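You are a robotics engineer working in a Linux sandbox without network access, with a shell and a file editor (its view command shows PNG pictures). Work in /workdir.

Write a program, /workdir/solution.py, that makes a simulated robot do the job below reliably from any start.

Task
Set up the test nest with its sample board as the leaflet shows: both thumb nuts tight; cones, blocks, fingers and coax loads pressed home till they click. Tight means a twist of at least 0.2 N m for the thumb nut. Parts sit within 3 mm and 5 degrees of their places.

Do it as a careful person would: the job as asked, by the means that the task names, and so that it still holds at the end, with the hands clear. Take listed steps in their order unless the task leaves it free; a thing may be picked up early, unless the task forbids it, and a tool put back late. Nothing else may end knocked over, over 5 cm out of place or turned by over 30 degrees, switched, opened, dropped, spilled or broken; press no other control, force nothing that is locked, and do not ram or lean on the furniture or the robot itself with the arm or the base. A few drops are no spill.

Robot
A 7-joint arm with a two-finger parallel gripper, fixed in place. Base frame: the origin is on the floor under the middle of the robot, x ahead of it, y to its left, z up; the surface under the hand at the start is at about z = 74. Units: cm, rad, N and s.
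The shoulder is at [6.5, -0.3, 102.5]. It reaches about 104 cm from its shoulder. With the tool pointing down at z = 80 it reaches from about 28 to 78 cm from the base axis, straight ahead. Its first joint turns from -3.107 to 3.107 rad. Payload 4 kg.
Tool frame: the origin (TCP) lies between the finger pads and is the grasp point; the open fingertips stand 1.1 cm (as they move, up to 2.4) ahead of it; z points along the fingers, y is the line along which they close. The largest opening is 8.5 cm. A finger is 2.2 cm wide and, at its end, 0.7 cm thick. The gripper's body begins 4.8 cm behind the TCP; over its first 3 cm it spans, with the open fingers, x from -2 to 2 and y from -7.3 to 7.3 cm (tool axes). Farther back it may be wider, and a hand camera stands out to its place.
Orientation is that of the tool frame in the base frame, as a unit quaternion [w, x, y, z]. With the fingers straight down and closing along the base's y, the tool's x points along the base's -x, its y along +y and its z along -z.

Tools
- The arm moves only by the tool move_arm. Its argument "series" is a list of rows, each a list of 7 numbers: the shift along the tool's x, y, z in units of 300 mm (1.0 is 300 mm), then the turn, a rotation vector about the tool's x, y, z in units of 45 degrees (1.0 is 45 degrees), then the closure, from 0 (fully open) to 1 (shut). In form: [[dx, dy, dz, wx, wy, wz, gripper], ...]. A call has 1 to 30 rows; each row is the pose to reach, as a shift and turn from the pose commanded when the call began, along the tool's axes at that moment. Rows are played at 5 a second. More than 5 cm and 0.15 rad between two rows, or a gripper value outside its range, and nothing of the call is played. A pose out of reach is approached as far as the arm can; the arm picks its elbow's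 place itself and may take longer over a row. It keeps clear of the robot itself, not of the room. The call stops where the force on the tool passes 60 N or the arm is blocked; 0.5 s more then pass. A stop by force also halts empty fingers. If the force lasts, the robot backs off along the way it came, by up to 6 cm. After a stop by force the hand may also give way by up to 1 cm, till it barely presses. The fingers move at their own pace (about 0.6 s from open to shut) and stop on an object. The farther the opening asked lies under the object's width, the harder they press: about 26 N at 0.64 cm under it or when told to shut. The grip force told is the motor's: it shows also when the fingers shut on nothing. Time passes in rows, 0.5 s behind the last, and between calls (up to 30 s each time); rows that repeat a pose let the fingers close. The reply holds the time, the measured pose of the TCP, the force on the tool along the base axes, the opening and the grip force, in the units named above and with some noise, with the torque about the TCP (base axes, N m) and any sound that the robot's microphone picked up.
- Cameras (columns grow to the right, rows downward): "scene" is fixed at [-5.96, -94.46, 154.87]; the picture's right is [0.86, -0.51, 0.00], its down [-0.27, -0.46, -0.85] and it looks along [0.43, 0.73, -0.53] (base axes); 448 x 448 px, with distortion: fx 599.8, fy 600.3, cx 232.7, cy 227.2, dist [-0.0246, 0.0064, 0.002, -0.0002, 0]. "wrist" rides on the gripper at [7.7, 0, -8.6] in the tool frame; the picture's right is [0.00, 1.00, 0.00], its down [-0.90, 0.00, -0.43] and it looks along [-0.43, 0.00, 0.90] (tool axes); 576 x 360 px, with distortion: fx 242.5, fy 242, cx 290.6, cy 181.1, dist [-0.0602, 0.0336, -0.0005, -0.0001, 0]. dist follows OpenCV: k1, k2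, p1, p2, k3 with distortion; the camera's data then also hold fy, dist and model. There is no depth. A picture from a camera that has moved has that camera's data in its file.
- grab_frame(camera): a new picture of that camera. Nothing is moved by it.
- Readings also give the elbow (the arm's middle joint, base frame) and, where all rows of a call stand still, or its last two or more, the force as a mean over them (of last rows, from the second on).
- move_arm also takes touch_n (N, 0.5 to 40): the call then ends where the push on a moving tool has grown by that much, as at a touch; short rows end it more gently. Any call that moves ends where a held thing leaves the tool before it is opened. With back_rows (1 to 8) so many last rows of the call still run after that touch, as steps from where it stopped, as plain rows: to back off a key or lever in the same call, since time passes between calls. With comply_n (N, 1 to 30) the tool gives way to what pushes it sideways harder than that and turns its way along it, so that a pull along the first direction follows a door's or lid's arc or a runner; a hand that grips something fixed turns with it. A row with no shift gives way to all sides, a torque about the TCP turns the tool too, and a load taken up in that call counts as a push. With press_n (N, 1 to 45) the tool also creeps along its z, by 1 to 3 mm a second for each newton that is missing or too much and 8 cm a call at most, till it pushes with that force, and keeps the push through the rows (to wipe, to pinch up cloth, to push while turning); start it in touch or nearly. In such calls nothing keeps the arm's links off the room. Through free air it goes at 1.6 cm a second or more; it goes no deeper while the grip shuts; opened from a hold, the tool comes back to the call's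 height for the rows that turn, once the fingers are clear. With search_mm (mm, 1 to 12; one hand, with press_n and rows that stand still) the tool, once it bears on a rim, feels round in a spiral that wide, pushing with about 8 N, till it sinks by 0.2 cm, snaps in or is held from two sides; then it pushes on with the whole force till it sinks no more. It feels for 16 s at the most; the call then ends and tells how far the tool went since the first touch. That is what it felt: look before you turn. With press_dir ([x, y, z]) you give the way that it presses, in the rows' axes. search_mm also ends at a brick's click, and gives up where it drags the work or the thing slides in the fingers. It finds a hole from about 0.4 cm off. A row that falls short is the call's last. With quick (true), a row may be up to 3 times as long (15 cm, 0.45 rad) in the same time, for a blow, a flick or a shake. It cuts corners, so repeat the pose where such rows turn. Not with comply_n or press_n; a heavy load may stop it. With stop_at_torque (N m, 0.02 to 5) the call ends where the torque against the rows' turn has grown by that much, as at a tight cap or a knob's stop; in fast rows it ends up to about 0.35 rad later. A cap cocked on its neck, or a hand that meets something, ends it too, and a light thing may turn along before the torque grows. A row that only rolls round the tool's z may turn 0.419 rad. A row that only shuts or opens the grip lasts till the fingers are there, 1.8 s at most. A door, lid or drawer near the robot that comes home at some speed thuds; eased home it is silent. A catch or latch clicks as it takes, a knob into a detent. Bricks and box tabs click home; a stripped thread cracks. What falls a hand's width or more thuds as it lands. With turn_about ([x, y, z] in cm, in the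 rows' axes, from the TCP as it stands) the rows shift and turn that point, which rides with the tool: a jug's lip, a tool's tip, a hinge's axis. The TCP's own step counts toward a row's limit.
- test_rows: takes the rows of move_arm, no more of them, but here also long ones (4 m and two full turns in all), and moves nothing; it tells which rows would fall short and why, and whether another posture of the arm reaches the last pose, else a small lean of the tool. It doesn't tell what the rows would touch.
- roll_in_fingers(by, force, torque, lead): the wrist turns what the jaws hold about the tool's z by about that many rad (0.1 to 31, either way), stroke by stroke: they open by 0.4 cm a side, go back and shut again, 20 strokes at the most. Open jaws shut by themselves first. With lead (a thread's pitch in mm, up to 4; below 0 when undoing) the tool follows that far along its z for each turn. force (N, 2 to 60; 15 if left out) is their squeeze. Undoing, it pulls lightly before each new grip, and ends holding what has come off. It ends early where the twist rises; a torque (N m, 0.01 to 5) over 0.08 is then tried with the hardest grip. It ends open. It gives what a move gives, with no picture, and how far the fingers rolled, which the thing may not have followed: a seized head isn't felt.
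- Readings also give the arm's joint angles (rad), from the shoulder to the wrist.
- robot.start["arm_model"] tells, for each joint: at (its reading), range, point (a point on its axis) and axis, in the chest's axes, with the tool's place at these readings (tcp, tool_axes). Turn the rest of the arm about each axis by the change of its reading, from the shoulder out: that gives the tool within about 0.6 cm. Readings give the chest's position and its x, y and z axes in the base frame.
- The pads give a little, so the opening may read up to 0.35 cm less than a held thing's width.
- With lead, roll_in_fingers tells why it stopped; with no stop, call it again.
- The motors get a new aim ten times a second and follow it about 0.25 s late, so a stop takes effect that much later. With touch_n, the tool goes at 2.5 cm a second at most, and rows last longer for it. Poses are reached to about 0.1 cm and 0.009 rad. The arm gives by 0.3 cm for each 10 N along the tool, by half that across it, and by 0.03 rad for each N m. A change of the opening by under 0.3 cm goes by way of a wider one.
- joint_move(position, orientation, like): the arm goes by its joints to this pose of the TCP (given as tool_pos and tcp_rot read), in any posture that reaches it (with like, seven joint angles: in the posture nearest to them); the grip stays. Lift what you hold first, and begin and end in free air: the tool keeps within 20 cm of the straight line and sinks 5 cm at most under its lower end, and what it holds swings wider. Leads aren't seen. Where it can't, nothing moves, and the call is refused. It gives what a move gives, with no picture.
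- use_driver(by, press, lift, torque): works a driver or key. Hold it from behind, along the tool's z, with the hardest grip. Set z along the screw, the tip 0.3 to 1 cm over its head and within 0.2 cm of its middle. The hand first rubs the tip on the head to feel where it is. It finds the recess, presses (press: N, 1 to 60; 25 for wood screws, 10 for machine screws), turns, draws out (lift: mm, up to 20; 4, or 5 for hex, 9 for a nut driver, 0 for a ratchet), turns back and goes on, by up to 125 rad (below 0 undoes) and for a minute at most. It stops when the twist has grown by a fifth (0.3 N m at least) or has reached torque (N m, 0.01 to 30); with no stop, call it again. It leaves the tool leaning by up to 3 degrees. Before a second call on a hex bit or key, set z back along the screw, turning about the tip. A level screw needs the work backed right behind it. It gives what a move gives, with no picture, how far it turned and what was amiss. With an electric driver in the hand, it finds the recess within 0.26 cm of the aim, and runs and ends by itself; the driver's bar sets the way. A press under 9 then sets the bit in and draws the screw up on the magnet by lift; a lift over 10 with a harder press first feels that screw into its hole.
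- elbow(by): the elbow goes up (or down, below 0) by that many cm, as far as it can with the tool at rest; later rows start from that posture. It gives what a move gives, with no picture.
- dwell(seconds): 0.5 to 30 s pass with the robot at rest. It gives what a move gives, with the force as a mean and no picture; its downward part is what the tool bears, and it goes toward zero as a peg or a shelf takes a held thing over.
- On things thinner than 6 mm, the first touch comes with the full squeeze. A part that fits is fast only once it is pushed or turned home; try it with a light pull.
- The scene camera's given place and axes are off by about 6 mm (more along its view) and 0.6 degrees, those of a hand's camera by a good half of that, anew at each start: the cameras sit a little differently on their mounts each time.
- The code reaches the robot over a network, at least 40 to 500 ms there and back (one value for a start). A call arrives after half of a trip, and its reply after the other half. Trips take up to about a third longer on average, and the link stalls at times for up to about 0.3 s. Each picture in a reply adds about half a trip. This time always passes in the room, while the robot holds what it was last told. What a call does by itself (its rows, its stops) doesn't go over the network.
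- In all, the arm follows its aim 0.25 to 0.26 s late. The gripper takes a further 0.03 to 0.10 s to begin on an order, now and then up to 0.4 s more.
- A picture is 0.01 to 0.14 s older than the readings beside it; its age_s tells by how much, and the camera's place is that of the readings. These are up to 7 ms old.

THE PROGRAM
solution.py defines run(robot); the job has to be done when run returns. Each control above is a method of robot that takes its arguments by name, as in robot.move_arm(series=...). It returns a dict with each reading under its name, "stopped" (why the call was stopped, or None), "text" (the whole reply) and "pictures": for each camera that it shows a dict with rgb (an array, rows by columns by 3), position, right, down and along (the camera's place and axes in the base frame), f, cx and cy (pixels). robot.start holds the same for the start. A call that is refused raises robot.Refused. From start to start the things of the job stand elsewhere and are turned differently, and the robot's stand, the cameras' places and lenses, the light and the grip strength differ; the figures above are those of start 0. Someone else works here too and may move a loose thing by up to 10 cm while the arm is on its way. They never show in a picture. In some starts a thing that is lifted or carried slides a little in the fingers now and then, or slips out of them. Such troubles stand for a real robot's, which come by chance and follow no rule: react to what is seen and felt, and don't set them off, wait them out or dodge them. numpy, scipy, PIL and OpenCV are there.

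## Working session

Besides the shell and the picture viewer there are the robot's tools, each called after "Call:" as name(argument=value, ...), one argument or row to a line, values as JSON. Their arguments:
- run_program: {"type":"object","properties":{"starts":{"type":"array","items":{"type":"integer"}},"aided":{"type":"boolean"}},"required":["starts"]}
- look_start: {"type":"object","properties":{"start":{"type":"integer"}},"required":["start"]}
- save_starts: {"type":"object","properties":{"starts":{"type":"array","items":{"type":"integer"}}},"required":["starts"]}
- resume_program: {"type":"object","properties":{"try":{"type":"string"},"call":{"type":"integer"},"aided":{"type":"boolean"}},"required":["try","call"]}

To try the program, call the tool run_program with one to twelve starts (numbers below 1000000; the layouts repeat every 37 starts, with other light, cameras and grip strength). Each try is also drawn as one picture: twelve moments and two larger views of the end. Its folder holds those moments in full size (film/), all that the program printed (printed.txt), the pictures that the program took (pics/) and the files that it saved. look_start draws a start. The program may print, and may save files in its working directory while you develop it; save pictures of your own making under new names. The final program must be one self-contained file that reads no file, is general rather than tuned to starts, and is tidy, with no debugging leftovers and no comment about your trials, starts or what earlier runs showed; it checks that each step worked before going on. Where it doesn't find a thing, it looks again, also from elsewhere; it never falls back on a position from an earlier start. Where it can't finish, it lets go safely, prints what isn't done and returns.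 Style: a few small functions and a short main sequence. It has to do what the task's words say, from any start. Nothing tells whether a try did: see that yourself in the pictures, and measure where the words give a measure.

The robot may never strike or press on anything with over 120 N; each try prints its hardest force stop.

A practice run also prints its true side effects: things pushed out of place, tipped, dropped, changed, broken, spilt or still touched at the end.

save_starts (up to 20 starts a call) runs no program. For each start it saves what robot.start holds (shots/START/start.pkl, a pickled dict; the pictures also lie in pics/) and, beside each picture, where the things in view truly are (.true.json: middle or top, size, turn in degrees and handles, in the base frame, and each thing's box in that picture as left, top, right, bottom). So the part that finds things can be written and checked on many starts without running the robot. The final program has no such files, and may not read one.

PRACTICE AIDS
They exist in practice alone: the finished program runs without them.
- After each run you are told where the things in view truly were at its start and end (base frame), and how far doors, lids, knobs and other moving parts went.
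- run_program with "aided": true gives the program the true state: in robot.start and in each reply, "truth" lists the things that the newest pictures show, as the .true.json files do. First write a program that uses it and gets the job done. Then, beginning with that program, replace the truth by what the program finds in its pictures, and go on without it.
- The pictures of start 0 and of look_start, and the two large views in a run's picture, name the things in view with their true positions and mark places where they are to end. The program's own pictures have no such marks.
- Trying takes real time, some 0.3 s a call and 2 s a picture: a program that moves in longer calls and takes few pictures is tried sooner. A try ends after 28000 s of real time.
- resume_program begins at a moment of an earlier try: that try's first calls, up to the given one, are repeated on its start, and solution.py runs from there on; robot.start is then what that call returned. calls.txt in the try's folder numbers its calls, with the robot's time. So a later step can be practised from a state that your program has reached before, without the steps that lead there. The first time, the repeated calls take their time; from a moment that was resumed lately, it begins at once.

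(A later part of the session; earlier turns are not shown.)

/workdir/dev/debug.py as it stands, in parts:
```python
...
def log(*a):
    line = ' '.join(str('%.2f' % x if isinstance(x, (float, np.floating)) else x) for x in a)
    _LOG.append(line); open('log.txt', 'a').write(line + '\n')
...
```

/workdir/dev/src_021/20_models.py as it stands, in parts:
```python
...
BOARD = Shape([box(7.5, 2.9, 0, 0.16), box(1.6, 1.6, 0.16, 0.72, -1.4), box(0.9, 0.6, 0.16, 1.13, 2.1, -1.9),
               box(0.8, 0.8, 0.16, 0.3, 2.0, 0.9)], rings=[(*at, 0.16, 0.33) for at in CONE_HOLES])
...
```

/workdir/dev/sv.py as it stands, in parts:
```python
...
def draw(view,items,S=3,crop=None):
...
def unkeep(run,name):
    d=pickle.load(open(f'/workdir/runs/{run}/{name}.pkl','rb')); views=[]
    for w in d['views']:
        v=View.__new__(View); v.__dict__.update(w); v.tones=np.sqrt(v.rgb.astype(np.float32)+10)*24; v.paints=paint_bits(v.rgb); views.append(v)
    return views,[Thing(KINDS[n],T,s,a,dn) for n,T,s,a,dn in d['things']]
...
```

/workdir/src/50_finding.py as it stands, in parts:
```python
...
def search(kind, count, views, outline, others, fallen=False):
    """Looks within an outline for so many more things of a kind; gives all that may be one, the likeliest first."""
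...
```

```bash
cd /workdir; python3 dev/sum.py 023 46 48 | cut -c1-210; tail -5 runs/023_start46/printed.txt; tail -3 runs/023_start46/calls.txt; tail -3 runs/023_start46/log.txt; ls -la --time-style=full-iso runs/023_start46 | tail -8; grep -c leant runs/023_start*/trace.txt
```

```text
== start 46
[cone direct 0.56 t=177.6] MISHAP dropped t=201.4 [ 44.18 -31.14 83.31] 6.00 [012_mishap]
  seek cone 3 [(0.81, array([ 43.55, -32.17, 78.1 ]), 1.83, False)] 78.39 ('TRUE', [([43.6, -32.2, 78.1], 89), ([33.8, -22.7, 78.8], 0), [013_seek]
  seek cone 6 [(0.81, array([ 43.57, -32.16, 78.1 ]), 5.74, False)] 84.57 ('TRUE', [([43.6, -32.2, 78.1], 89), ([33.8, -22.7, 78.8], 0), [014_seek]
[cone staging 1.78 t=257.1] MISHAP the arm was stopped on its way (the held thing left the tool; the commanded pose is now the measured one) t=308.2 [68.88 12.62 7 [017_mishap]
  seek cone 3 [(0.81, array([69.88, 16.45, 74.7 ]), -7.43, False)] 108.36 ('TRUE', [([69.9, 16.4, 74.7], 90), ([33.8, -22.7, 78.8], 0),  [018_seek]
  seek cone 6 [(0.75, array([69.91, 16.41, 74.7 ]), 5.71, False)] 111.56 ('TRUE', [([69.9, 16.4, 74.7], 90), ([33.8, -22.7, 78.8], 0), ( [019_seek]
[cone direct 0.56 t=354.9]  search [-0.13 0.21 0.41] [ 1.1 -0.4 -0.2] 1.42 [went: [-0.2, 0.28, -0.57]', 'it sank and bears again, or is held from two sides; the c 
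[yellow block direct t=487.1] MISHAP dropped t=502.9 [ 63.4 -22.16 88.74] 5.98 [033_mishap]
  seek yellow block 3 [(0.80, array([ 65.83, -21.35, 75.06]), 1.0),] 126.26 ('TRUE', [([65.8, -21.4, 75.3], 0), ([61.5, -26.5, 75.3], 0) [034_seek]
  seek yellow block 6 [(0.66, array([ 65.82, -21.33, 75.06]), 1.0),] 135.49 ('TRUE', [([65.8, -21.4, 75.3], 0), ([61.5, -26.5, 75.3], 0) [035_seek]
[green block direct t=653.1]  note drag [ 0.02 -0.05 0.12] [-0.5 -0.9 2.8] [-6. 0. 0.] 
  note dragged [-5.84 -0.07 0.12] [ 0.9 -0.2 3.8] None 
  seek board 3 [] 178.94 ('TRUE', [([23.6, -73.2, 74.6], 0)]) [052_seek]
  seek board 16 [(0.48, array([ 23.54, -73.22, 74.57]), 0.99, False)] 233.61 ('TRUE', [([23.6, -73.2, 74.6], 0)]) [053_seek]
  seek board 18 [(0.44, array([ 23.54, -73.22, 74.57]), 0.99, False)] 288.01 ('TRUE', [([23.6, -73.2, 74.6], 0)]) [054_seek]
  note drag [ 0.05 -0.09 0.12] [0.7 0. 4. ] [-5.2 3. 0. ] 
  note dragged [-5.07 2.86 0.12] [ 0.7 -1. 3.4] None 
  seek board 3 [(0.44, array([ 18.34, -70.27, 74.57]), 1.0),, (0.49, array([ 18.42, -70.29, 74.87]), 0.99, True)] 336.88 ('TRUE', [([18. [055_seek]
  seek board 6 [(0.68, array([ 18.36, -70.28, 74.57]), 1.0),] 346.94 ('TRUE', [([18.4, -70.3, 74.6], 0)]) [056_seek]
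[sleeve direct 0.60 t=1038.2] MISHAP dropped t=1056.7 [ 33.15 -18.15 93.73] 5.95 [068_mishap]
  seek sleeve 3 [(0.63, array([ 48.59, -15.76, 75.09]), 9.94, False), (0.48, array([ 21.72, -16.88, 75.09]), -2.89, False), (0.43, array [069_seek]
  seek sleeve 6 [(0.61, array([ 48.58, -15.81, 75.09]), -1.12, False)] 404.28 ('TRUE', [([48.6, -15.8, 75.0], 90), ([44.8, -35.7, 79.9], [070_seek]
  seek sleeve 19 [(0.61, array([ 48.58, -15.81, 75.09]), -1.12, False)] 467.22 ('TRUE', [([48.6, -15.8, 75.0], 90), ([44.8, -35.7, 79.9] [071_seek]
== start 48
[cone direct 0.59 t=237.1] MISHAP dropped t=258.9 [45.95 25.97 86.48] 5.97 [016_mishap]
  seek cone 3 [(0.79, array([53.46, 34.47, 74.7 ]), 1.07, False)] 82.39 ('TRUE', [([53.4, 34.4, 74.7], 90), ([59.0, 19.4, 78.8], 0), ([4 [017_seek]
  seek cone 6 [(0.82, array([53.46, 34.43, 74.7 ]), 9.07, False)] 85.54 ('TRUE', [([53.4, 34.4, 74.7], 90), ([59.0, 19.4, 78.8], 0), ([4 [018_seek]
[yellow block direct t=420.5] MISHAP dropped t=444.6 [56.36 17.27 82.63] 5.93 [028_mishap]
  seek yellow block 3 [(0.84, array([55.47, 20.27, 79.03]), 0.93, True)] 112.00 ('TRUE', [([55.4, 20.4, 79.1], 22), ([39.2, 57.7, 75.3], [029_seek]
  seek yellow block 6 [(0.74, array([55.46, 20.26, 78.94]), 0.93, True)] 137.74 ('TRUE', [([55.4, 20.4, 79.1], 22), ([39.2, 57.7, 75.3], [030_seek]
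[yellow block staging t=519.4]  seek yellow block 3 [(0.80, array([ 41.08, -43.05, 75.06]), 0.99, False)] 145.66 ('TRUE', [([41.1, -43.0, 75.3], 0), ([39.2, 57.7, 75. [034_seek]
  seek yellow block 6 [(0.75, array([ 41.09, -43.05, 75.06]), 0.99, False)] 151.17 ('TRUE', [([41.1, -43.0, 75.3], 0), ([39.2, 57.7, 75. [035_seek]
[green block direct t=751.0] MISHAP dropped t=772.0 [49.05 17.1 82.73] 5.99 [050_mishap]
  hold 0.12 1.13 [-0.05 0. -0.02] [-0.01 -0.75 0.01] 2.60 [051_hold]
  search [ 0.81 -0.15 1.75] [-1.9 -4.3 7.7] 2.10 [went: [0.65, -0.26, -0.28]'] 
 MISHAP the green block did not go in t=800.3 [49.71 17.01 82.39] 2.10 [053_mishap]
  hold 0.54 4.32 [ 0.22 -0. -0.4 ] [ 0.02 5.34 -0.02] 2.10 [054_hold]
  search [0.66 0.44 2.55] [-1.5 2.5 6.7] 2.08 [went: [0.44, 0.38, -0.04]'] 
 MISHAP the green block did not go in t=827.9 [49.5 17.57 82.81] 2.08 [056_mishap]
  hold 0.92 4.21 [-0.28 -0. 0.15] [-0.04 2.2 0.05] 2.08 [057_hold]
  seek green block 3 [(0.72, array([33.47, 58.85, 75.4 ]), 2.16, False)] 159.20 ('TRUE', [([56.4, 17.4, 78.7], 0), ([53.9, 17.3, 78.7],  [058_seek]
  seek green block 6 [(0.70, array([33.47, 58.88, 75.4 ]), 4.67, False)] 164.68 ('TRUE', [([56.4, 17.4, 78.7], 0), ([53.9, 17.3, 78.7],  [059_seek]
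[board staging 1.60 t=977.8]  note not lifted None [0.1 0.6 5.6] 
[board staging 1.67 t=1010.5]  see board 3 0.38 [-0.21 -0.29 -0.19] 14.70 [069_see]
  note not there None 
  seek board 3 [(0.55, array([ 68.98, -36.44, 74.56]), 1.0),] 194.61 ('TRUE', [([69.0, -36.4, 74.6], 0)]) [070_seek]
  seek board 6 [(0.69, array([ 69. , -36.44, 74.57]), 1.0),] 200.09 ('TRUE', [([69.0, -36.4, 74.6], 0)]) [071_seek]
  note drag [ 0.03 -0.05 0.11] [-0.7 0.7 3.9] [6. 0. 0.] 
  note dragged [ 6.04 -0.1 0.12] [ 0.9 -0.2 4.3] None 
  seek board 3 [(0.56, array([ 74.91, -36.45, 74.57]), 0.99, False)] 226.13 ('TRUE', [([75.0, -36.5, 74.6], 0)]) [072_seek]
  seek board 5 [(0.54, array([ 74.9 , -36.47, 74.57]), 1.0),] 258.07 ('TRUE', [([75.0, -36.5, 74.6], 0)]) [073_seek]
  note drag [ 0.09 -0.08 0.19] [0. 0.5 3.7] [6. 0. 0.] 
  note dragged [ 6.08 -0.1 0.17] [-0.3 0.3 4. ] None 
  seek board 3 [(0.66, array([ 80.95, -36.41, 74.57]), 1.0),] 265.77 ('TRUE', [([80.9, -36.4, 74.6], 0)]) [074_seek]
  seek board 5 [(0.64, array([ 80.92, -36.43, 74.57]), 1.0),] 294.57 ('TRUE', [([80.9, -36.4, 74.6], 0)]) [075_seek]
  note drag [ 0.07 -0.07 0.17] [-1.1 1. 4.6] [6. 0. 0.] 
  note dragged [ 6.02 -0.14 0.16] [-0.1 0.4 4.8] None 
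  seek board 3 [(0.78, array([ 86.81, -36.41, 74.57]), 0.99, False)] 302.38 ('TRUE', [([86.8, -36.4, 74.6], 0)]) [076_seek]
  seek board 6 [(0.63, array([ 86.87, -36.41, 74.57]), 0.99, False)] 329.79 ('TRUE', [([86.8, -36.4, 74.6], 0)]) [077_seek]
  note drag [ 0.13 -0.04 0.16] [-0.7 0. 3.3] [3. 5.2 0. ] 
  note dragged [3.06 5.04 0.19] [-0.7 -1.3 4. ] None 
  seek board 3 [(0.79, array([ 89.72, -31.26, 74.57]), 1.0),] 337.50 ('TRUE', [([89.7, -31.3, 74.6], 0)]) [078_seek]
  seek board 6 [(0.72, array([ 89.72, -31.25, 74.57]), 1.0),] 343.72 ('TRUE', [([89.7, -31.3, 74.6], 0)]) [079_seek]
  note drag [ 0.1 -0.03 0.17] [0.4 0.7 4.3] [3. 5.2 0. ] 
  note dragged [3.1 5.09 0.18] [ 0.3 -0.3 3.6] None 
  seek board 3 [(0.84, array([ 92.68, -26.09, 74.57]), 1.0),] 351.31 ('TRUE', [([92.7, -26.1, 74.6], 0)]) [080_seek]
  seek board 6 [(0.79, array([ 92.69, -26.1 , 74.57]), 1.0),] 356.88 ('TRUE', [([92.7, -26.1, 74.6], 0)]) [081_seek]
  note drag [ 0.12 -0.03 0.17] [-0.4 0.2 4. ] [0. 6. 0.] 
  note dragged [0.12 5.81 0.18] [ 0.4 -1. 3.8] None 
  seek board 3 [(0.83, array([ 92.55, -20.14, 74.57]), 1.0),] 364.46 ('TRUE', [([92.6, -20.1, 74.6], 0)]) [082_seek]
  seek board 4 [(0.81, array([ 92.56, -20.15, 74.57]), 0.99, False)] 369.76 ('TRUE', [([92.6, -20.1, 74.6], 0)]) [083_seek]
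  note drag [ 0.1 -0.01 0.17] [-0.9 1. 3.8] [3. 5.2 0. ] 
  note dragged [3.05 4.96 0.17] [-2. -0.7 4.1] None 
  seek board 3 [(0.69, array([ 95.5 , -15.09, 74.56]), 1.0),] 377.99 ('TRUE', [([95.4, -15.1, 74.6], 0)]) [084_seek]
  seek board 4 [(0.68, array([ 95.48, -15.09, 74.57]), 1.0),] 383.45 ('TRUE', [([95.4, -15.1, 74.6], 0)]) [085_seek]
  note drag [ 0.16 -0. 0.17] [-1.3 0.3 4.8] [-5.2 3. 0. ] 
  note dragged [-5.06 2.87 0.18] [ 0.9 -0.9 3. ] None 
 MISHAP no way leads there t=1665.3 [ 88.02 -12.04 80.48] 0.00 [086_mishap]
  seek board 13 [(0.81, array([ 90.62, -12.35, 74.56]), 1.0),] 394.27 ('TRUE', [([90.6, -12.4, 74.6], 0)]) [088_seek]
  seek board 13 [(0.81, array([ 90.62, -12.35, 74.56]), 1.0),] 400.08 ('TRUE', [([90.6, -12.4, 74.6], 0)]) [089_seek]
  note drag [0.06 0.03 0.16] [-0.9 -0.9 3.7] [0. 6. 0.] 
  note dragged [0.18 6.07 0.18] [ 2.4 -0.2 3.2] None 
 MISHAP no way leads there t=1742.8 [88.66 -7.51 80.29] 0.00 [090_mishap]
  seek board 13 [(0.77, array([90.67, -6.4 , 74.57]), 1.0),] 513.69 ('TRUE', [([90.7, -6.4, 74.6], 0)]) [092_seek]
  seek board 13 [(0.77, array([90.67, -6.4 , 74.57]), 1.0),] 518.94 ('TRUE', [([90.7, -6.4, 74.6], 0)]) [093_seek]
532 1255.5 s grab_frame
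533 1257.9 s move_arm
534 1258.0 s grab_frame
  [070_seek]
  seek sleeve 19 [(0.6196196954241755, array([ 48.58, -15.81,  75.09]), np.float64(-1.1214208834708158e-09), False)] 467.22 ('TRUE', [([48.6, -15.8, 75.0], 90), ([44.8, -35.7, 79.9], 0)])
  [071_seek]
-rw-r--r--  1 agent agent    11693 1970-01-01 00:00:00.000000000 +0000 calls.txt
drwxr-xr-x  2 agent agent     4096 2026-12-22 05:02:03.887419298 +0000 film
-rw-r--r--  1 agent agent  1114385 1970-01-01 00:00:00.000000000 +0000 film.png
-rw-r--r--  1 agent agent     9815 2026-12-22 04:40:10.518213419 +0000 log.txt
drwxr-xr-x  2 agent agent    12288 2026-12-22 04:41:05.005815399 +0000 pics
-rw-r--r--  1 agent agent        0 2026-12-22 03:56:13.419701924 +0000 printed.txt
-rw-r--r--  1 agent agent    83839 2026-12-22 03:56:11.952560410 +0000 solution.py
-rw-r--r--  1 agent agent   101771 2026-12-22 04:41:03.403375857 +0000 trace.txt
runs/023_start38/trace.txt:0
runs/023_start40/trace.txt:0
runs/023_start42/trace.txt:0
runs/023_start44/trace.txt:0
runs/023_start46/trace.txt:0
runs/023_start48/trace.txt:0
runs/023_start50/trace.txt:0
runs/023_start52/trace.txt:0
runs/023_start59/trace.txt:0
runs/023_start63/trace.txt:0
runs/023_start70/trace.txt:0
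runs/023_start72/trace.txt:0
```

```bash
cd /workdir && free -m; nproc; cat /sys/fs/cgroup/memory.max /sys/fs/cgroup/memory.peak /sys/fs/cgroup/memory.events 2>/dev/null; dmesg 2>/dev/null | tail -3; ulimit -a | grep -i "mem\|cpu"; grep -n "board" runs/023_start48/log.txt | head -20 | cut -c1-200; grep -n "gripped" runs/023_start48/log.txt | tail -2; grep -h "^board" runs/0*_start11/log.txt runs/0*_start9/log.txt | cut -c1-150
```

```text
               total        used        free      shared  buff/cache   available
Mem:            3987         402        3004          13         851        3584
Swap:              0           0           0
2
max locked memory           (kbytes, -l) 8192
max memory size             (kbytes, -m) unlimited
cpu time                   (seconds, -t) unlimited
virtual memory              (kbytes, -v) unlimited
185:board staging 1.60 0.00 up 1.00 1.00 t=977.8 170.05
186:  see board 3 0.69 [-0.04 -0.07  0.06] 1.13
188:  see board 1 0.57 [-0.04  0.06 -0.  ] 0.07
192:board staging 1.67 0.00 up 1.00 1.00 t=1010.5 172.33
193:  see board 3 0.38 [-0.21 -0.29 -0.19] 14.70
196:  seek board 3 [(np.float64(0.5568645450021034), array([ 68.98, -36.44,  74.56]), np.float64(1.0), False)] 194.61 ('TRUE', [([69.0, -36.4, 74.6], 0)])
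198:  seek board 6 [(0.6936101677920189, array([ 69.  , -36.44,  74.57]), np.float64(1.0), False)] 200.09 ('TRUE', [([69.0, -36.4, 74.6], 0)])
202:  seek board 3 [(np.float64(0.5646154905974868), array([ 74.91, -36.45,  74.57]), np.float64(0.9999999999999999), False)] 226.13 ('TRUE', [([75.0, -36.5, 74.6], 0)])
204:  seek board 5 [(np.float64(0.5412051681510109), array([ 74.9 , -36.47,  74.57]), np.float64(1.0), False)] 258.07 ('TRUE', [([75.0, -36.5, 74.6], 0)])
208:  seek board 3 [(0.6613534657670246, array([ 80.95, -36.41,  74.57]), np.float64(1.0), False)] 265.77 ('TRUE', [([80.9, -36.4, 74.6], 0)])
210:  seek board 5 [(0.6487607054958864, array([ 80.92, -36.43,  74.57]), np.float64(1.0), False)] 294.57 ('TRUE', [([80.9, -36.4, 74.6], 0)])
214:  seek board 3 [(0.7876965640827666, array([ 86.81, -36.41,  74.57]), np.float64(0.9999999999999998), False)] 302.38 ('TRUE', [([86.8, -36.4, 74.6], 0)])
216:  seek board 6 [(0.631638127503734, array([ 86.87, -36.41,  74.57]), np.float64(0.9999999999999999), False)] 329.79 ('TRUE', [([86.8, -36.4, 74.6], 0)])
220:  seek board 3 [(0.7988395213732461, array([ 89.72, -31.26,  74.57]), np.float64(1.0), False)] 337.50 ('TRUE', [([89.7, -31.3, 74.6], 0)])
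222:  seek board 6 [(0.7261005230961013, array([ 89.72, -31.25,  74.57]), np.float64(1.0), False)] 343.72 ('TRUE', [([89.7, -31.3, 74.6], 0)])
226:  seek board 3 [(0.8464875291487999, array([ 92.68, -26.09,  74.57]), np.float64(1.0), False)] 351.31 ('TRUE', [([92.7, -26.1, 74.6], 0)])
228:  seek board 6 [(0.7911182253552218, array([ 92.69, -26.1 ,  74.57]), np.float64(1.0), False)] 356.88 ('TRUE', [([92.7, -26.1, 74.6], 0)])
232:  seek board 3 [(0.830426843739599, array([ 92.55, -20.14,  74.57]), np.float64(1.0), False)] 364.46 ('TRUE', [([92.6, -20.1, 74.6], 0)])
234:  seek board 4 [(0.8130434787321543, array([ 92.56, -20.15,  74.57]), np.float64(0.9999999999999999), False)] 369.76 ('TRUE', [([92.6, -20.1, 74.6], 0)])
238:  seek board 3 [(0.6974740133380034, array([ 95.5 , -15.09,  74.56]), np.float64(1.0), False)] 377.99 ('TRUE', [([95.4, -15.1, 74.6], 0)])
179:  gripped 2.77 2.80 [-0.    0.06  0.  ] [1.  0.1 0.3]
190:  gripped 0.00 3.20 [0.   0.07 0.  ] [0.1 0.6 5.6]
board staging 1.45 0.00 t=362.8 53.59
board direct 0.78 0.00 pitch 0.00 t=408.0 54.48
```

```bash
cd /workdir && python3 dev/sum.py 023 52 72 | sed 's/np.float64//g; s/array//g; s/(.TRUE.*\] *\[/[/' | cut -c1-150 | awk '!/seek/ || (++n%3==0)' | head -120; cat dev/t29.py
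```

```text
== start 52
[cone direct 0.60 t=224.1] MISHAP dropped t=248.6 [42.96 33.49 92.45] 5.92 [016_mishap]
[yellow block direct t=403.5]  see yellow block 1 0.00 [-0.02 0.11 -0. ] 0.13 [026_see]
  note not there None 
  seek yellow block 3 [(0.76, ([36.21, -3.52, 75.06]), 0.99, False)] 101.23 ('TRUE', [([36.2, -3.5, 75.3], 0), ([70.1, 25.2, 75.3], [027_seek]
[board direct 0.98 t=599.8] MISHAP dropped t=639.3 [53.03 7.22 85.38] 5.98 [047_mishap]
  seek board 16 [(0.47, ([62.23, 1.92, 75.38]), 0.98, True)] 178.19 ('TRUE', [([62.0, 2.0, 74.4], 172)]) [049_seek]
[board direct 0.95 t=827.5]  see board 3 0.40 [-0.03 -0.02 0.04] 2.06 [052_see]
  note not there None 
  seek board 3 [] 285.70 ('TRUE', [([62.0, 2.0, 74.4], 172)]) [053_seek]
[board direct 1.95 t=1013.4]  see board 3 0.42 [ 0. -0.01 0.01] 0.22 [056_see]
  see board 1 0.34 [-0.22 -0.07 0. ] 0.50 [057_see]
  note not lifted None [ 0.6 -0.7 3.3] 
[board direct 1.98 t=1079.0]  see board 3 0.22 [-0.12 0.36 0.4 ] 9.15 [058_see]
  note not there None 
  seek board 3 [(0.46, ([62.41, 4.3 , 75.28]), 0.98, True)] 434.93 ('TRUE', [([62.3, 4.4, 74.4], 172)]) [059_seek]
[board direct 0.95 t=1174.6]  see board 3 0.41 [-0.02 0.02 0.04] 1.79 [061_see]
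  see board 1 0.40 [-0.08 -0.04 0. ] 0.33 [062_see]
  note not lifted None [0.1 1. 0.8] 
[board direct 1.94 t=1236.1]  see board 3 0.29 [ 0.17 -0.08 0.43] 10.79 [063_see]
  note not there None 
  seek board 6 [] 674.97 ('TRUE', [([62.5, 5.6, 74.4], 172)]) [065_seek]
[board direct 0.94 t=1413.8]  see board 3 0.39 [0.01 0.01 0.04] 1.03 [067_see]
  note not there None 
  seek board 16 [(0.45, ([62.62, 5.61, 75.35]), 0.99, True)] 808.32 ('TRUE', [([62.5, 5.6, 74.4], 172)]) [069_seek]
[board direct 2.73 t=1663.3]  see board 3 0.39 [-0.04 0.06 0.06] 2.58 [071_see]
  note not there None 
  seek board 16 [(0.42, ([62.62, 5.58, 75.37]), 0.99, True)] 949.82 ('TRUE', [([62.5, 5.6, 74.4], 172)]) [073_seek]
[board direct 2.96 t=1923.7]  see board 3 0.39 [-0.01 -0.01 0.13] 2.72 [075_see]
  note not there None 
  seek board 16 [(0.42, ([62.61, 5.59, 75.34]), 0.99, True)] 1094.18 ('TRUE', [([62.5, 5.6, 74.4], 172)]) [077_seek]
[board direct 3.67 t=2164.2]  see board 3 0.38 [-0.05 0.03 0.07] 2.65 [079_see]
  note not there None 
  seek board 16 [(0.42, ([62.61, 5.59, 75.41]), 0.99, True)] 1226.54 ('TRUE', [([62.5, 5.6, 74.4], 172)]) [081_seek]
[board direct 4.03 t=2402.4]  see board 3 0.39 [-0.02 0.02 0.08] 2.18 [083_see]
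  note not there None 
  seek board 16 [(0.40, ([62.59, 5.57, 75.46]), 0.99, True)] 1335.90 ('TRUE', [([62.5, 5.6, 74.4], 172)]) [085_seek]
[board direct 4.86 t=2632.8]  see board 3 0.31 [-0.03 0.04 0.19] 1.64 [087_see]
  note not there None 
  seek board 16 [(0.41, ([62.62, 5.58, 75.41]), 0.99, True)] 1431.88 ('TRUE', [([62.5, 5.6, 74.4], 172)]) [089_seek]
[board direct 4.80 t=2876.8]  see board 3 0.36 [-0.03 0.05 0.03] 3.04 [091_see]
  note not there None 
  seek board 16 [(0.42, ([62.5 , 5.61, 75.23]), 0.99, True)] 1557.13 ('TRUE', [([62.5, 5.6, 74.4], 172)]) [093_seek]
[board staging 5.58 t=3108.8]  see board 3 0.38 [-0.03 0.03 -0.01] 3.70 [095_see]
  note not there None 
  seek board 16 [(0.41, ([62.58, 5.57, 75.51]), 0.99, True)] 1658.51 ('TRUE', [([62.5, 5.6, 74.4], 172)]) [097_seek]
[board staging 6.01 t=3324.0]  see board 3 0.38 [-0. 0.03 0.1 ] 0.44 [099_see]
  note not there None 
  seek board 16 [(0.42, ([62.6 , 5.59, 75.39]), 0.99, True)] 1767.84 ('TRUE', [([62.5, 5.6, 74.4], 172)]) [101_seek]
[board staging 6.75 t=3552.7]  see board 3 0.38 [-0.04 0.04 0.02] 4.58 [103_see]
  note not there None 
  seek board 16 [(0.43, ([62.62, 5.6 , 75.39]), 0.99, True)] 1884.18 ('TRUE', [([62.5, 5.6, 74.4], 172)]) [105_seek]
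[board staging 6.80 t=3775.4]  see board 3 0.32 [-0.05 0.04 0.09] 2.39 [107_see]
  note not there None 
  seek board 16 [(0.43, ([62.61, 5.58, 75.26]), 0.99, True)] 2001.11 ('TRUE', [([62.5, 5.6, 74.4], 172)]) [109_seek]
[board staging 7.63 t=4011.5]  see board 3 0.39 [-0.04 0.05 0.02] 4.31 [111_see]
  note not there None 
  seek board 16 [(0.43, ([62.49, 5.62, 75.15]), 0.99, True)] 2131.39 ('TRUE', [([62.5, 5.6, 74.4], 172)]) [113_seek]
[board staging 7.78 t=4235.1]  see board 3 0.38 [-0.01 0.01 0.02] 1.80 [115_see]
  note not there None 
  seek board 16 [(0.43, ([62.63, 5.57, 75.38]), 0.98, True)] 2249.41 ('TRUE', [([62.5, 5.6, 74.4], 172)]) [117_seek]
[board staging 8.62 t=4466.2]  see board 3 0.35 [0. 0.01 0.11] 4.94 [119_see]
  note not there None 
  seek board 16 [(0.41, ([62.5 , 5.59, 75.29]), 0.99, True)] 2376.11 ('TRUE', [([62.5, 5.6, 74.4], 172)]) [121_seek]
== start 72
[cone direct 0.57 t=76.8]  search [-0.3 0.08 0.39] [ 0.2 0. -0.4] 1.43 [went: [-0.38, 0.05, -0.55]', 'it sank and bears again, or is held from two sid
[cone direct 0.59 t=178.6] MISHAP dropped t=202.0 [47.65 21.3 89.54] 5.91 [012_mishap]
  seek cone 6 [(0.77, ([48.95, 28.2 , 74.7 ]), 1.66, False)] 79.47 ('TRUE', [([48.9, 28.2, 74.7], 90), ([52.5, -1.4, 78.8], 0), ([3 [014_seek]
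[cone direct 2.18 t=336.0]  hold 0.59 2.85 [0.01 0.02 0.15] [-0.1 -3.01 0.07] 1.36 [025_hold]
[board direct 1.32 t=494.7] MISHAP dropped t=527.1 [ 41.92 -17.05 91.3 ] 0.00 [044_mishap]
[sleeve direct 0.59 t=673.0] MISHAP dropped t=692.5 [55.23 2.14 90.92] 6.01 [053_mishap]
  seek sleeve 3 [(0.65, ([59. , 6.79, 75.09]), 1.52, False)] 159.96 ('TRUE', [([59.5, 45.6, 76.5], 0), ([59.0, 6.8, 75.0], 90)]) [054_seek]
  seek sleeve 22 [(0.57, ([58.99, 6.79, 75.09]), -5.15, False), (0.52, ([ 27.82, -23.7 , 76.4 ]), -0.57, True)] 226.59 ('TRUE' [057_seek]
[sleeve direct 0.60 t=954.3]  see sleeve 1 0.44 [-0.01 0.01 -0. ] 0.01 [064_see]
[sleeve staging 0.84 t=1021.7]  hold 0.83 3.34 [-0.12 0.02 0.06] [0. 2.2 0.02] 1.98 [067_hold]
  seek sleeve 3 [(0.75, ([54.22, 33.96, 75.09]), 2.04, False)] 337.99 ('TRUE', [([55.2, 2.3, 79.9], 0), ([54.2, 34.0, 75.0], 90)]) [068_seek]
[sleeve direct 2.03 t=1121.5]  hold 0.83 2.86 [-0.04 -0.01 0.05] [0. 5.86 0.04] 2.04 [073_hold]
[plate direct 0.63 t=1181.9] MISHAP dropped t=1198.7 [ 50.55 -16.27 90.99] 5.95 [077_mishap]
  seek plate 6 [(0.81, ([ 55.9 , -19.12, 74.4 ]), 1.0),] 352.34 ('TRUE', [([55.9, -19.1, 74.4], 180)]) [079_seek]
[plate direct 0.91 t=1250.9]  hold 0.65 9.80 [ 0.15 0.01 -0.07] [ 0.06 -0.11 0.05] 5.01 [082_hold]
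[nut direct 0.73 t=1282.3]  search [ 0.63 -0.29 1.46] [0.2 2.8 9.1] 2.56 [went: [0.56, -0.27, 0.0]'] 
 MISHAP the nut did not go in t=1325.1 [55.78 1.98 87.33] 2.56 [088_mishap]
  search [-0.08 0.02 0.71] [0.8 0.5 1.5] 2.56 [went: [-0.16, 0.01, -0.74]', 'it sank and bears again, or is held from two sides; the com 
[finger direct 3.45 t=1838.4]  hold 0.81 3.82 [0.12 0. 0.02] [ 0.03 7.14 -0.04] 1.32 [101_hold]
  press 32 [-2.1 0.16 1.88] [-4.5 1. 32. ] 0.01 [] 
  press 44 [-2.07 0.16 1.87] [-8.3 0.8 43. ] 0.01 [] 
  top [0.03 0.06 0. ] [0.8 0.9 2.8] False 
 MISHAP the finger did not go home t=1894.9 [41.3 -3.33 89.95] 0.01 [102_mishap]
  note drag [-0.03 0.1 0.01] [-0.7 0. 3. ] [0. 6. 0.] 
  note dragged [-0.02 6.11 -2.73] [ 0.9 -0.5 0.2] None 
  seek finger 19 [] 632.09 ('TRUE', [([60.8, 19.6, 74.7], 90)]) [105_seek]
[finger direct 4.45 t=2190.8]  search [ 0.15 -0.42 2.31] [-1. -0.2 2.2] 1.32 [went: [0.1, -0.39, -1.72]', 'it sank and bears again, or is held from tw
  press 32 [-1.81 0.1 1.77] [-4.9 0.3 32.9] 0.00 [] 
  press 44 [-1.8 0.07 1.76] [-7.3 1.1 43.8] 0.00 [] 
  top [-0.04 0.02 0.02] [ 0.7 -0.1 3.3] False 
 MISHAP the finger did not go home t=2257.2 [41.44 -3.36 89.94] 0.00 [114_mishap]
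  note drag [ 0.03 0.04 -0.01] [-0.5 0.4 4.3] [0. 6. 0.] 
  note dragged [ 0.03 5.98 -2.61] [-0.9 0.7 -0.4] None 
  seek finger 6 [(0.72, ([34.93, 6.64, 74.69]), 1.58, False)] 764.26 ('TRUE', [([60.8, 19.6, 74.7], 90)]) [116_seek]
[finger direct 3.45 t=2376.6]  search [-0.03 -0.35 2.41] [0.1 0.4 1.7] 1.33 [went: [-0.08, -0.39, -1.79]', 'it sank and bears again, or is held from t
  press 32 [-1.47 0. 1.47] [-4.8 -1.7 33.3] 0.00 [] 
  press 44 [-1.45 -0.01 1.46] [-8.6 -0.3 44.4] 0.00 [] 
  top [-0.05 -0.03 0.01] [-0.7 0. 2.8] False 
 MISHAP the finger did not go home t=2448.1 [41.43 -3.37 89.97] 0.00 [124_mishap]
  note drag [0.04 0.05 0.01] [ 0.7 -0.7 4.5] [0. 6. 0.] 
  note dragged [ 0.04 6.01 -2.57] [ 0. 0. -0.8] None 
[finger staging 1.67 t=2557.6]  hold 0.78 3.28 [-0.19 -0.01 0.02] [0. 0.55 0.07] 1.35 [129_hold]
[finger direct 4.45 t=2598.9]  search [ 0.26 -0.43 2.3 ] [0.1 0.8 1. ] 1.33 [went: [0.17, -0.43, -1.85]', 'it sank and bears again, or is held from tw
  press 32 [-1.4 0.05 1.43] [-5. 1.2 32.6] 0.00 [] 
  press 44 [-1.37 0.06 1.41] [-7.2 -0.2 43.1] 0.00 [] 
  top [-0.02 0.03 0.02] [-0.6 0.9 2.7] False 
 MISHAP the finger did not go home t=2673.5 [41.28 -3.36 89.94] 0.00 [134_mishap]
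  note drag [ 0.02 -0.01 0.02] [0.4 0.9 3.3] [0. 6. 0.] 
  note dragged [ 0.01 6. -2.62] [-0.5 1.1 -0.1] None 
  seek finger 3 [(0.69, ([ 39.65, -22.63, 74.69]), -8.31, False), (0.40, ([ 41.38, -21.68, 76.13]), 1.0),] 862.07 ('TRUE', [([ [135_seek]
[finger direct 4.29 t=2825.9]  search [ 0.14 -0.67 2.25] [-0.6 1. 0.5] 1.30 [went: [0.12, -0.62, -1.85]', 'it sank and bears again, or is held from tw
  press 32 [-1.84 0.04 1.78] [-5.2 0.1 32. ] 0.00 [] 
  press 44 [-1.82 0.02 1.78] [-7.6 -0.7 43.1] 0.00 [] 
  top [-0.04 -0.01 0.01] [-0.2 0.6 1.2] False 
 MISHAP the finger did not go home t=2903.4 [41.41 -3.41 89.99] 0.00 [144_mishap]
# planner on real cases: run/NNN or dev/cases/x.pkl
exec(open('/workdir/dev/sv.py').read())
ORDER=list(itertools.chain(*STEPS))
def case(a):
    if a.endswith('.pkl'):
        run,name,T,k,goal,th,outline=pickle.load(open(a,'rb')); things=[Thing(KINDS[n],P_,done=d) for n,P_,d in th]
        return Thing(KINDS[name],T),ORDER[k],goal,Room(things,outline)
    run,n=a.split('/'); views,things=unkeep(run,os.path.basename(glob.glob(f'runs/{run}/{n}*.pkl')[0])[:-4]); outline=bench_outline(unkeep(run,'001_survey')[0])
    thing=things.pop(); seat=ORDER[sum(t.done for t in things)]
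    return thing,seat,next(t for t in things if t.kind.name==seat.host).pose@seat.pose,Room(things,outline)
if __name__=='__main__':
  for a in sys.argv[1:]:
    thing,seat,goal,room=case(a); t0=time.time()
    p=plan_fitting(thing,seat,goal,room) or plan_staging(thing,seat,goal,room)
    print(a,thing.kind.name,thing.pose[2,2].round(2),p and (p.staging,round(p.cost,2),p.width,'tool z',(p.source@p.grasp)[:3,2],'to',p.target[2,2].round(2)),round(time.time()-t0),'s',flush=True)
    t0=time.time(); d=plan_dragging(thing,room); B=room.things[0].pose; print('   drag',carry(inv(B),thing.at),d and (d[1]@B[:3,:3],d[0][:3,2]),round(time.time()-t0),flush=True)
```

```bash
cd /workdir && ls -d runs/*_start9 runs/*_start11 runs/*_start5; grep -H "^board" runs/01[5-9]_start*/log.txt runs/02*_start*/log.txt | grep -v "start52" | grep "staging\|pitch [1-9]" | cut -c1-110; echo; for f in runs/0{17,18,19,20,21,22,23}_start*/log.txt; do awk -v f=$f '/^[a-z].* (direct|staging) /{cur=$1" "$2" "$3} /not lifted|not there/{print f, cur, $0}' $f; done | grep -v start52 | cut -c6-120; echo; for f in runs/0{15,16,17,18,19,20,21,22,23}_start*/log.txt; do awk -v f=$f '/^[a-z].* (direct|staging) /{cur=$1} /^MISHAP.*(left the tool|slipped)/{print cur}' $f; done | sort | uniq -c
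```

```text
runs/009_start11
runs/009_start5
runs/009_start9
runs/019_start11
runs/019_start5
runs/019_start9
runs/019_start11/log.txt:board staging 1.45 0.00 t=362.8 53.59
runs/023_start48/log.txt:board staging 1.60 0.00 up 1.00 1.00 t=977.8 170.05
runs/023_start48/log.txt:board staging 1.67 0.00 up 1.00 1.00 t=1010.5 172.33

020_start15/log.txt nut staging 1.58   note not there None
020_start16/log.txt cone staging 1.45   note not there None
021_start26/log.txt yellow block direct   note not there None
021_start27/log.txt finger direct 3.28   note not there None
021_start29/log.txt finger direct 3.50   note not there None
021_start30/log.txt yellow block direct   note not there None
021_start30/log.txt finger direct 3.54   note not there None
021_start31/log.txt sleeve staging 2.69   note not lifted stopped in row 3: the force on the tool changed by as muc
021_start31/log.txt sleeve staging 1.96   note not there None
021_start31/log.txt finger direct 3.25   note not there None
021_start34/log.txt finger direct 3.52   note not there None
021_start35/log.txt finger staging 0.95   note not there None
022_start32/log.txt green block direct   note not there None
023_start38/log.txt nut staging 1.26   note not there None
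023_start38/log.txt finger staging 0.72   note not there None
023_start40/log.txt finger direct 3.77   note not there None
023_start40/log.txt finger staging 0.53   note not there None
023_start40/log.txt finger staging 1.95   note not there None
023_start40/log.txt load direct 1.10   note not there None
023_start42/log.txt red block direct   note not there None
023_start42/log.txt finger direct 3.24   note not there None
023_start44/log.txt board direct 1.19   note not lifted stopped in row 3: the force on the tool changed by as much 
023_start48/log.txt board staging 1.60   note not lifted None [0.1 0.6 5.6]
023_start48/log.txt board staging 1.67   note not there None
023_start50/log.txt cone staging 2.38   note not lifted stopped in row 3: the force on the tool changed by as much 
023_start50/log.txt load direct 1.06   note not there None
023_start50/log.txt load staging 1.56   note not there None
023_start59/log.txt cone direct 2.14   note not there None
023_start59/log.txt nut direct 1.52   note not there stopped in row 9: the force on the tool changed by as much as 
023_start70/log.txt finger direct 4.52   note not there None

      1 blue
      4 board
      6 cone
      6 finger
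      1 load
      1 nut
      1 plate
      5 sleeve
      2 yellowawk: fatal: cannot open file `runs/015_start*/log.txt' for reading: No such file or directory
awk: fatal: cannot open file `runs/016_start*/log.txt' for reading: No such file or directory
```

```bash
cd /workdir && sed -n 184,196p runs/023_start48/log.txt | cut -c1-150; python3 - <<'E'
exec(open('/workdir/dev/sv.py').read())
ims=[]
for n in ['067_see','068_see','069_see']:
    views,things=unkeep('023_start48',n); b=[t for t in things if t.kind.name=='board'][0]
    v=views[0]; print(n,b.at,v.tool[:3,3],v.tool[:3,2],v.tool[:3,1],b.pose[:3,0])
    ims.append(draw(v,[(BOARD,b.pose)],2,(b.at,560,560)))
cv2.imwrite('v/a.png',np.hstack(ims))
E
grep -n "^time: 99[0-9]\|^time: 100[0-9]" runs/023_start48/trace.txt | cut -c1-260
```

```text
  bear [-0.04  0.01 -0.01] [-3.5 -0.1  4.4] 2.77 ['heard: snap']
board staging 1.60 0.00 up 1.00 1.00 t=977.8 170.05
  see board 3 0.69 [-0.04 -0.07  0.06] 1.13
  [067_see]
  see board 1 0.57 [-0.04  0.06 -0.  ] 0.07
  [068_see]
  gripped 0.00 3.20 [0.   0.07 0.  ] [0.1 0.6 5.6]
  note not lifted None [0.1 0.6 5.6]
board staging 1.67 0.00 up 1.00 1.00 t=1010.5 172.33
  see board 3 0.38 [-0.21 -0.29 -0.19] 14.70
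  [069_see]
  note not there None
  seek board 3 [(np.float64(0.5568645450021034), array([ 68.98, -36.44,  74.56]), np.float64(1.0), False)] 194.61 ('TRUE', [([69.0, -36.4, 74.6], 0)])
067_see [ 68.67 -35.2   74.57] [ 68.28 -36.63  82.89] [ 0.  0. -1.] [ 0.04 -1.   -0.  ] [-0.28  0.96 -0.  ]
068_see [ 68.62 -35.28  74.62] [ 68.26 -36.56  77.14] [-0.02 -0.   -1.  ] [ 0.04 -1.    0.  ] [-0.29  0.96 -0.  ]
069_see [ 68.95 -35.24  74.62] [ 68.84 -35.87  82.8 ] [-0.   -0.01 -1.  ] [-0.96 -0.29  0.01] [-0.04  1.   -0.01]
300:time: 994.1 | tool_pos: [68.33, -35.5, 86.16] | tcp_rot: [-0.027, 0.953, 0.287, 0.096] | wrist_force: [0.0, -0.7, 0.2] | moment: [0.01, 0.02, 0.0] | grip_width: 8.53 | gripper_force: 0.1 | joint angles: [-0.604, 1.122, -0.021, 0.585, -0.169, 1.358, 1.211]
301:time: 996.7 | tool_pos: [68.28, -36.63, 82.89] | tcp_rot: [0.0, 1.0, 0.02, 0.002] | wrist_force: [-0.8, -0.3, 1.7] | moment: [0.03, 0.0, -0.01] | grip_width: 8.53 | gripper_force: 0.0 | joint angles: [-0.52, 1.316, 0.136, 0.227, -0.134, 1.599, 0.592]
302:time: 998.9 | tool_pos: [68.2, -36.58, 82.69] | tcp_rot: [-0.002, 1.0, 0.021, 0.001] | wrist_force: [0.4, 0.3, 0.8] | mean force: [-0.12, 0.09, 0.22] | moment: [0.03, -0.01, 0.0] | grip_width: 8.53 | gripper_force: 0.0 | joint angles: [-0.52, 1.316, 0.136,
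303:time: 1000.2 | tool_pos: [68.32, -36.61, 81.2] | tcp_rot: [0.002, 1.0, 0.021, -0.009] | wrist_force: [-1.5, 0.6, -1.3] | moment: [0.01, 0.03, 0.0] | grip_width: 8.53 | gripper_force: 0.1 | joint angles: [-0.518, 1.374, 0.145, 0.147, -0.129, 1.635, 0.583]
304:time: 1003.0 | tool_pos: [68.26, -36.56, 77.14] | tcp_rot: [0.002, 1.0, 0.021, -0.009] | wrist_force: [1.8, 1.3, -0.2] | moment: [-0.01, 0.01, 0.02] | grip_width: 8.53 | gripper_force: 0.0 | joint angles: [-0.51, 1.37, 0.141, 0.284, -0.126, 1.501, 0.592]
305:time: 1004.9 | tool_pos: [68.19, -36.55, 76.69] | tcp_rot: [0.002, 1.0, 0.021, -0.009] | wrist_force: [-0.2, 0.0, 0.4] | moment: [-0.01, -0.01, 0.03] | grip_width: 8.53 | gripper_force: 0.1 | joint angles: [-0.51, 1.37, 0.141, 0.3, -0.126, 1.487, 0.592]
306:time: 1006.8 | tool_pos: [68.37, -36.64, 77.18] | tcp_rot: [0.005, 1.0, 0.022, -0.004] | wrist_force: [0.1, 0.6, 5.6] | mean force: [-0.32, 0.47, 4.7] | moment: [0.03, -0.06, 0.01] | grip_width: 0.0 | gripper_force: 29.1 | joint angles: [-0.51, 1.358, 0.14
307:time: 1009.1 | tool_pos: [68.36, -36.64, 77.18] | tcp_rot: [0.004, 1.0, 0.022, -0.004] | wrist_force: [-0.2, 0.0, 0.5] | mean force: [-0.07, -0.04, 0.23] | moment: [0.0, -0.01, -0.01] | grip_width: 3.88 | gripper_force: 0.1 | joint angles: [-0.51, 1.356, 0
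```

View /workdir/v/a.png

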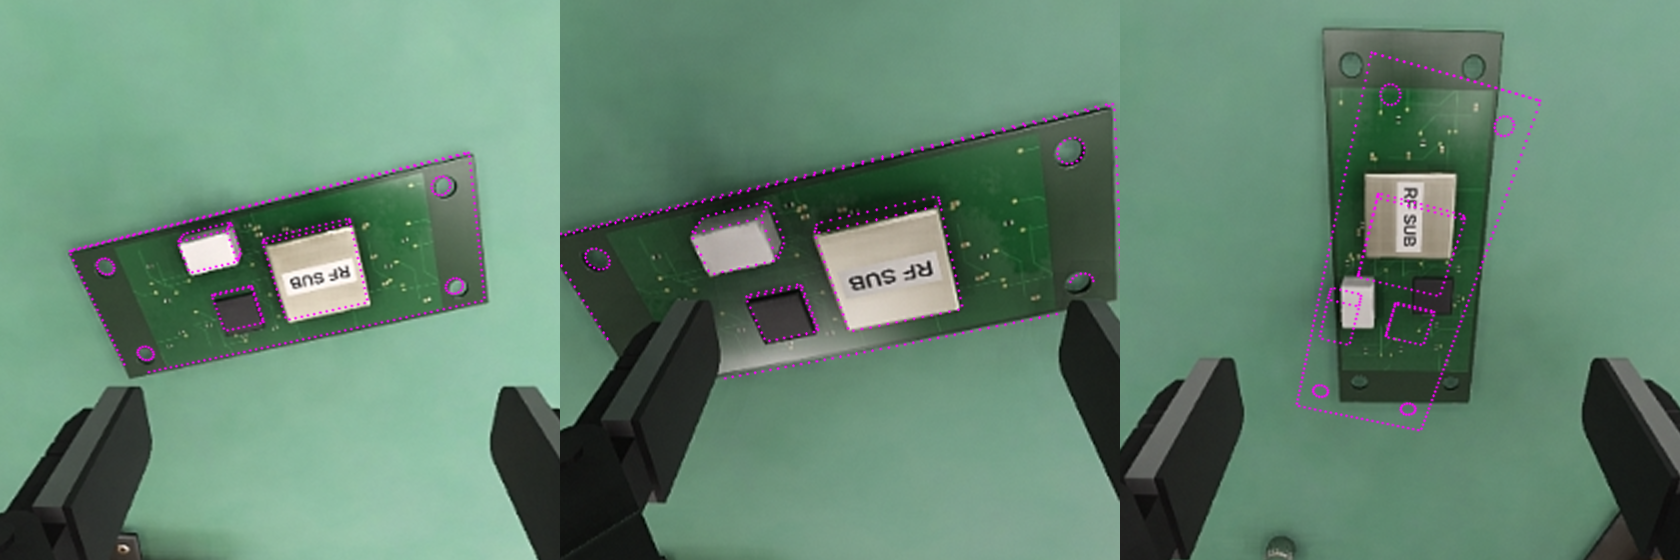

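```bash
cd /workdir && cat > dev/sum2.py <<'E'
import sys,glob,re
run=sys.argv[1]; sel=sys.argv[2:]
for d in sorted(glob.glob(f'/workdir/runs/{run}_start*'),key=lambda d:int(d.split('start')[-1])):
    k=d.split('start')[-1]
    if sel and k not in sel: continue
    out=[]; L=open(d+'/log.txt').read().split('\n')
    for i,l in enumerate(L):
        m=re.match(r'(\w.*?) (direct|staging) (\S+)',l)
        if m: out.append(m.group(1).split()[-1][:3]+('' if m.group(2)=='direct' else '~'))
        elif l.startswith('DROP'): out.append('DROP')
        elif l.startswith('MISHAP') and 'dropped' not in l: out.append('!'+('SLIP' if 'left the tool' in l or 'slipped' in l or 'the held thin' in l else re.sub(r' t=.*','',l[7:])[-28:])+'@'+L[i+1].strip()[1:4])
        elif l.startswith('  seek'):
            s=re.search(r' (\d+) \[(?:\((?:np.float64\()?(\d\.\d\d))?',l); out.append(f's{s.group(1)}:{(s.group(2) or "--")[-2:]}')
        elif l.startswith('  note') and 'dragged' not in l: out.append('<'+' '.join(l.split()[1:3 if 'not' in l.split() else 2])+'>')
        elif l.startswith('  top') and 'False' in l: out.append('<top False>')
        elif l.startswith('survey') and "['" in l: out.append('<lack '+l[l.index("['"):].split(']')[0]+'>')
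    print(k,' '.join(out))
E
python3 dev/sum2.py 023 59 63 70 38 40 42 44 50; grep -n "board" runs/019_start9/log.txt | head
```

```text
38 con DROP s3:56 s6:53 s18:53 s32:53 s33:53 con con con con blo DROP s3:76 s6:67 blo blo~ blo DROP s3:72 s6:68 blo~ blo~ blo blo blo DROP s3:77 s6:72 blo boa sle sle DROP s3:40 s5:42 s8:-- s20:82 s23:82 sle pla DROP s3:91 s6:90 pla nut nut DROP s3:71 s6:67 nut~ <not there> s3:77 s6:70 nut~ nut~ nut~ nut fin~ fin fin~ fin DROP s3:66 s6:70 s9:71 fin~ !SLIP@142 s3:73 s6:72 s9:65 fin~ <not there> s3:79 s6:76 fin~ fin fin~ fin fin~ fin loa loa~ loa DROP s3:61 s6:58 s18:58 s32:58 loa~ loa
40 con con con con DROP s3:72 s6:73 con~ con blo blo DROP s3:67 s6:65 blo~ blo~ blo blo blo DROP !he green block did not go in@054 !he green block did not go in@057 s3:65 s6:64 s19:64 s34:64 blo~ s3:69 s6:65 blo boa DROP s3:66 s6:63 boa sle DROP s3:77 s6:59 s19:61 s34:62 s37:62 s40:62 sle~ sle sle~ sle pla DROP s3:82 s6:78 pla nut DROP s3:43 s6:61 s9:68 nut~ nut nut~ s3:58 s6:58 s9:58 s22:58 s25:58 s40:58 nut~ nut fin <not there> s3:79 s6:73 fin~ <not there> s3:81 s6:70 fin fin~ <not there> s3:63 s6:64 s19:64 s34:64 fin~ fin DROP s3:65 s6:62 s19:66 fin~ s3:78 s6:73 fin fin~ fin fin~ fin loa <not there> s3:57 s6:57 s19:57 s34:57 loa~ loa loa~ loa~ loa
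42 con con con con blo~ blo DROP s3:73 s6:55 s19:55 s34:55 blo blo DROP s3:76 s6:77 blo~ s3:65 s6:70 blo~ blo~ s3:65 s6:65 blo <not there> s3:74 s6:66 blo blo DROP s3:68 s6:59 s19:59 s34:59 blo blo boa DROP s3:68 s6:68 boa sle sle DROP s3:-- s16:52 s19:61 s34:61 sle pla nut~ nut DROP s3:67 s6:66 nut nut~ nut fin~ fin DROP s3:77 s6:65 fin~ fin fin~ fin fin~ fin <not there> s3:77 s6:72 fin fin~ fin loa loa DROP s3:65 s6:57 s19:57 s34:57 loa
44 con con DROP s3:70 s6:67 con con con~ con blo DROP s3:62 s6:58 s19:58 s34:58 blo~ blo blo blo DROP s3:59 s6:47 s19:61 s34:61 blo~ s3:65 s6:66 blo~ blo blo~ blo boa DROP s3:67 s6:64 boa <not lifted> boa sle DROP s3:-- s16:62 s19:67 sle sle pla DROP s3:82 s6:78 pla nut nut fin DROP s3:-- s16:69 s19:66 fin~ s3:76 s6:77 fin fin fin~ fin fin~ s3:72 s6:70 fin loa loa
50 con con con con DROP s3:68 s6:74 con~ <not lifted> con~ s3:78 s6:76 con blo~ blo blo~ blo DROP s3:69 s6:65 blo~ s3:71 s6:67 blo~ s3:69 s6:62 s18:62 s32:62 blo blo blo~ blo DROP s3:64 s6:59 s18:59 s32:59 blo boa DROP s3:76 s6:68 boa sle DROP s3:52 s6:-- s18:66 s21:64 s35:64 s38:64 sle sle pla DROP s3:74 s6:78 pla nut nut DROP s3:59 s6:57 s18:57 s32:57 nut~ nut~ nut fin~ fin DROP s3:75 s6:73 fin fin~ fin fin~ fin <drag> s3:74 s6:71 fin~ s3:73 s6:67 fin loa <not there> s3:46 s6:48 s18:48 s32:48 loa DROP s3:57 s6:60 s9:60 s21:60 s35:60 loa~ <not there> s3:55 s6:55 s9:55 s21:55 s35:55 loa~ loa loa~ loa~ loa
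59 con con con DROP s3:86 s6:82 con~ con con <not there> s3:84 s6:81 con !SLIP@029 s3:88 s6:80 con~ con blo blo DROP s3:70 s6:65 blo blo blo boa sle !SLIP@066 s3:82 s6:-- s20:47 s23:-- s39:73 sle DROP s3:87 s6:75 sle sle pla DROP s3:86 s6:89 pla nut !the nut did not go in@100 DROP s3:69 s6:66 nut nut <not there> s3:85 s6:81 nut~ nut fin fin fin~ fin DROP s3:47 s6:51 s9:43 s23:64 s39:64 fin~ fin fin~ fin loa DROP s3:67 s6:56 s20:56 s36:56 loa loa~ loa~ loa
63 con con DROP s3:83 s6:79 con con con~ con blo DROP s3:77 s6:70 blo blo blo blo DROP s3:73 s6:73 blo boa DROP s3:64 s6:67 boa sle sle pla nut nut~ nut fin~ fin !SLIP@091 s3:75 s6:73 fin DROP s3:46 s6:41 s19:52 s22:60 s37:57 fin~ fin fin~ fin fin~ fin fin~ fin loa DROP s3:65 s6:57 s19:57 s34:57 loa~ loa loa~ loa~ loa
70 con con DROP s3:83 s6:86 con~ con con con blo blo blo DROP s3:79 s6:72 blo blo boa sle sle pla nut nut DROP s3:-- s16:67 s19:69 nut~ s3:82 s6:79 nut fin fin~ fin DROP s3:40 s6:-- s19:67 fin~ fin <not there> s3:74 s6:74 fin fin~ fin fin~ fin loa loa
```

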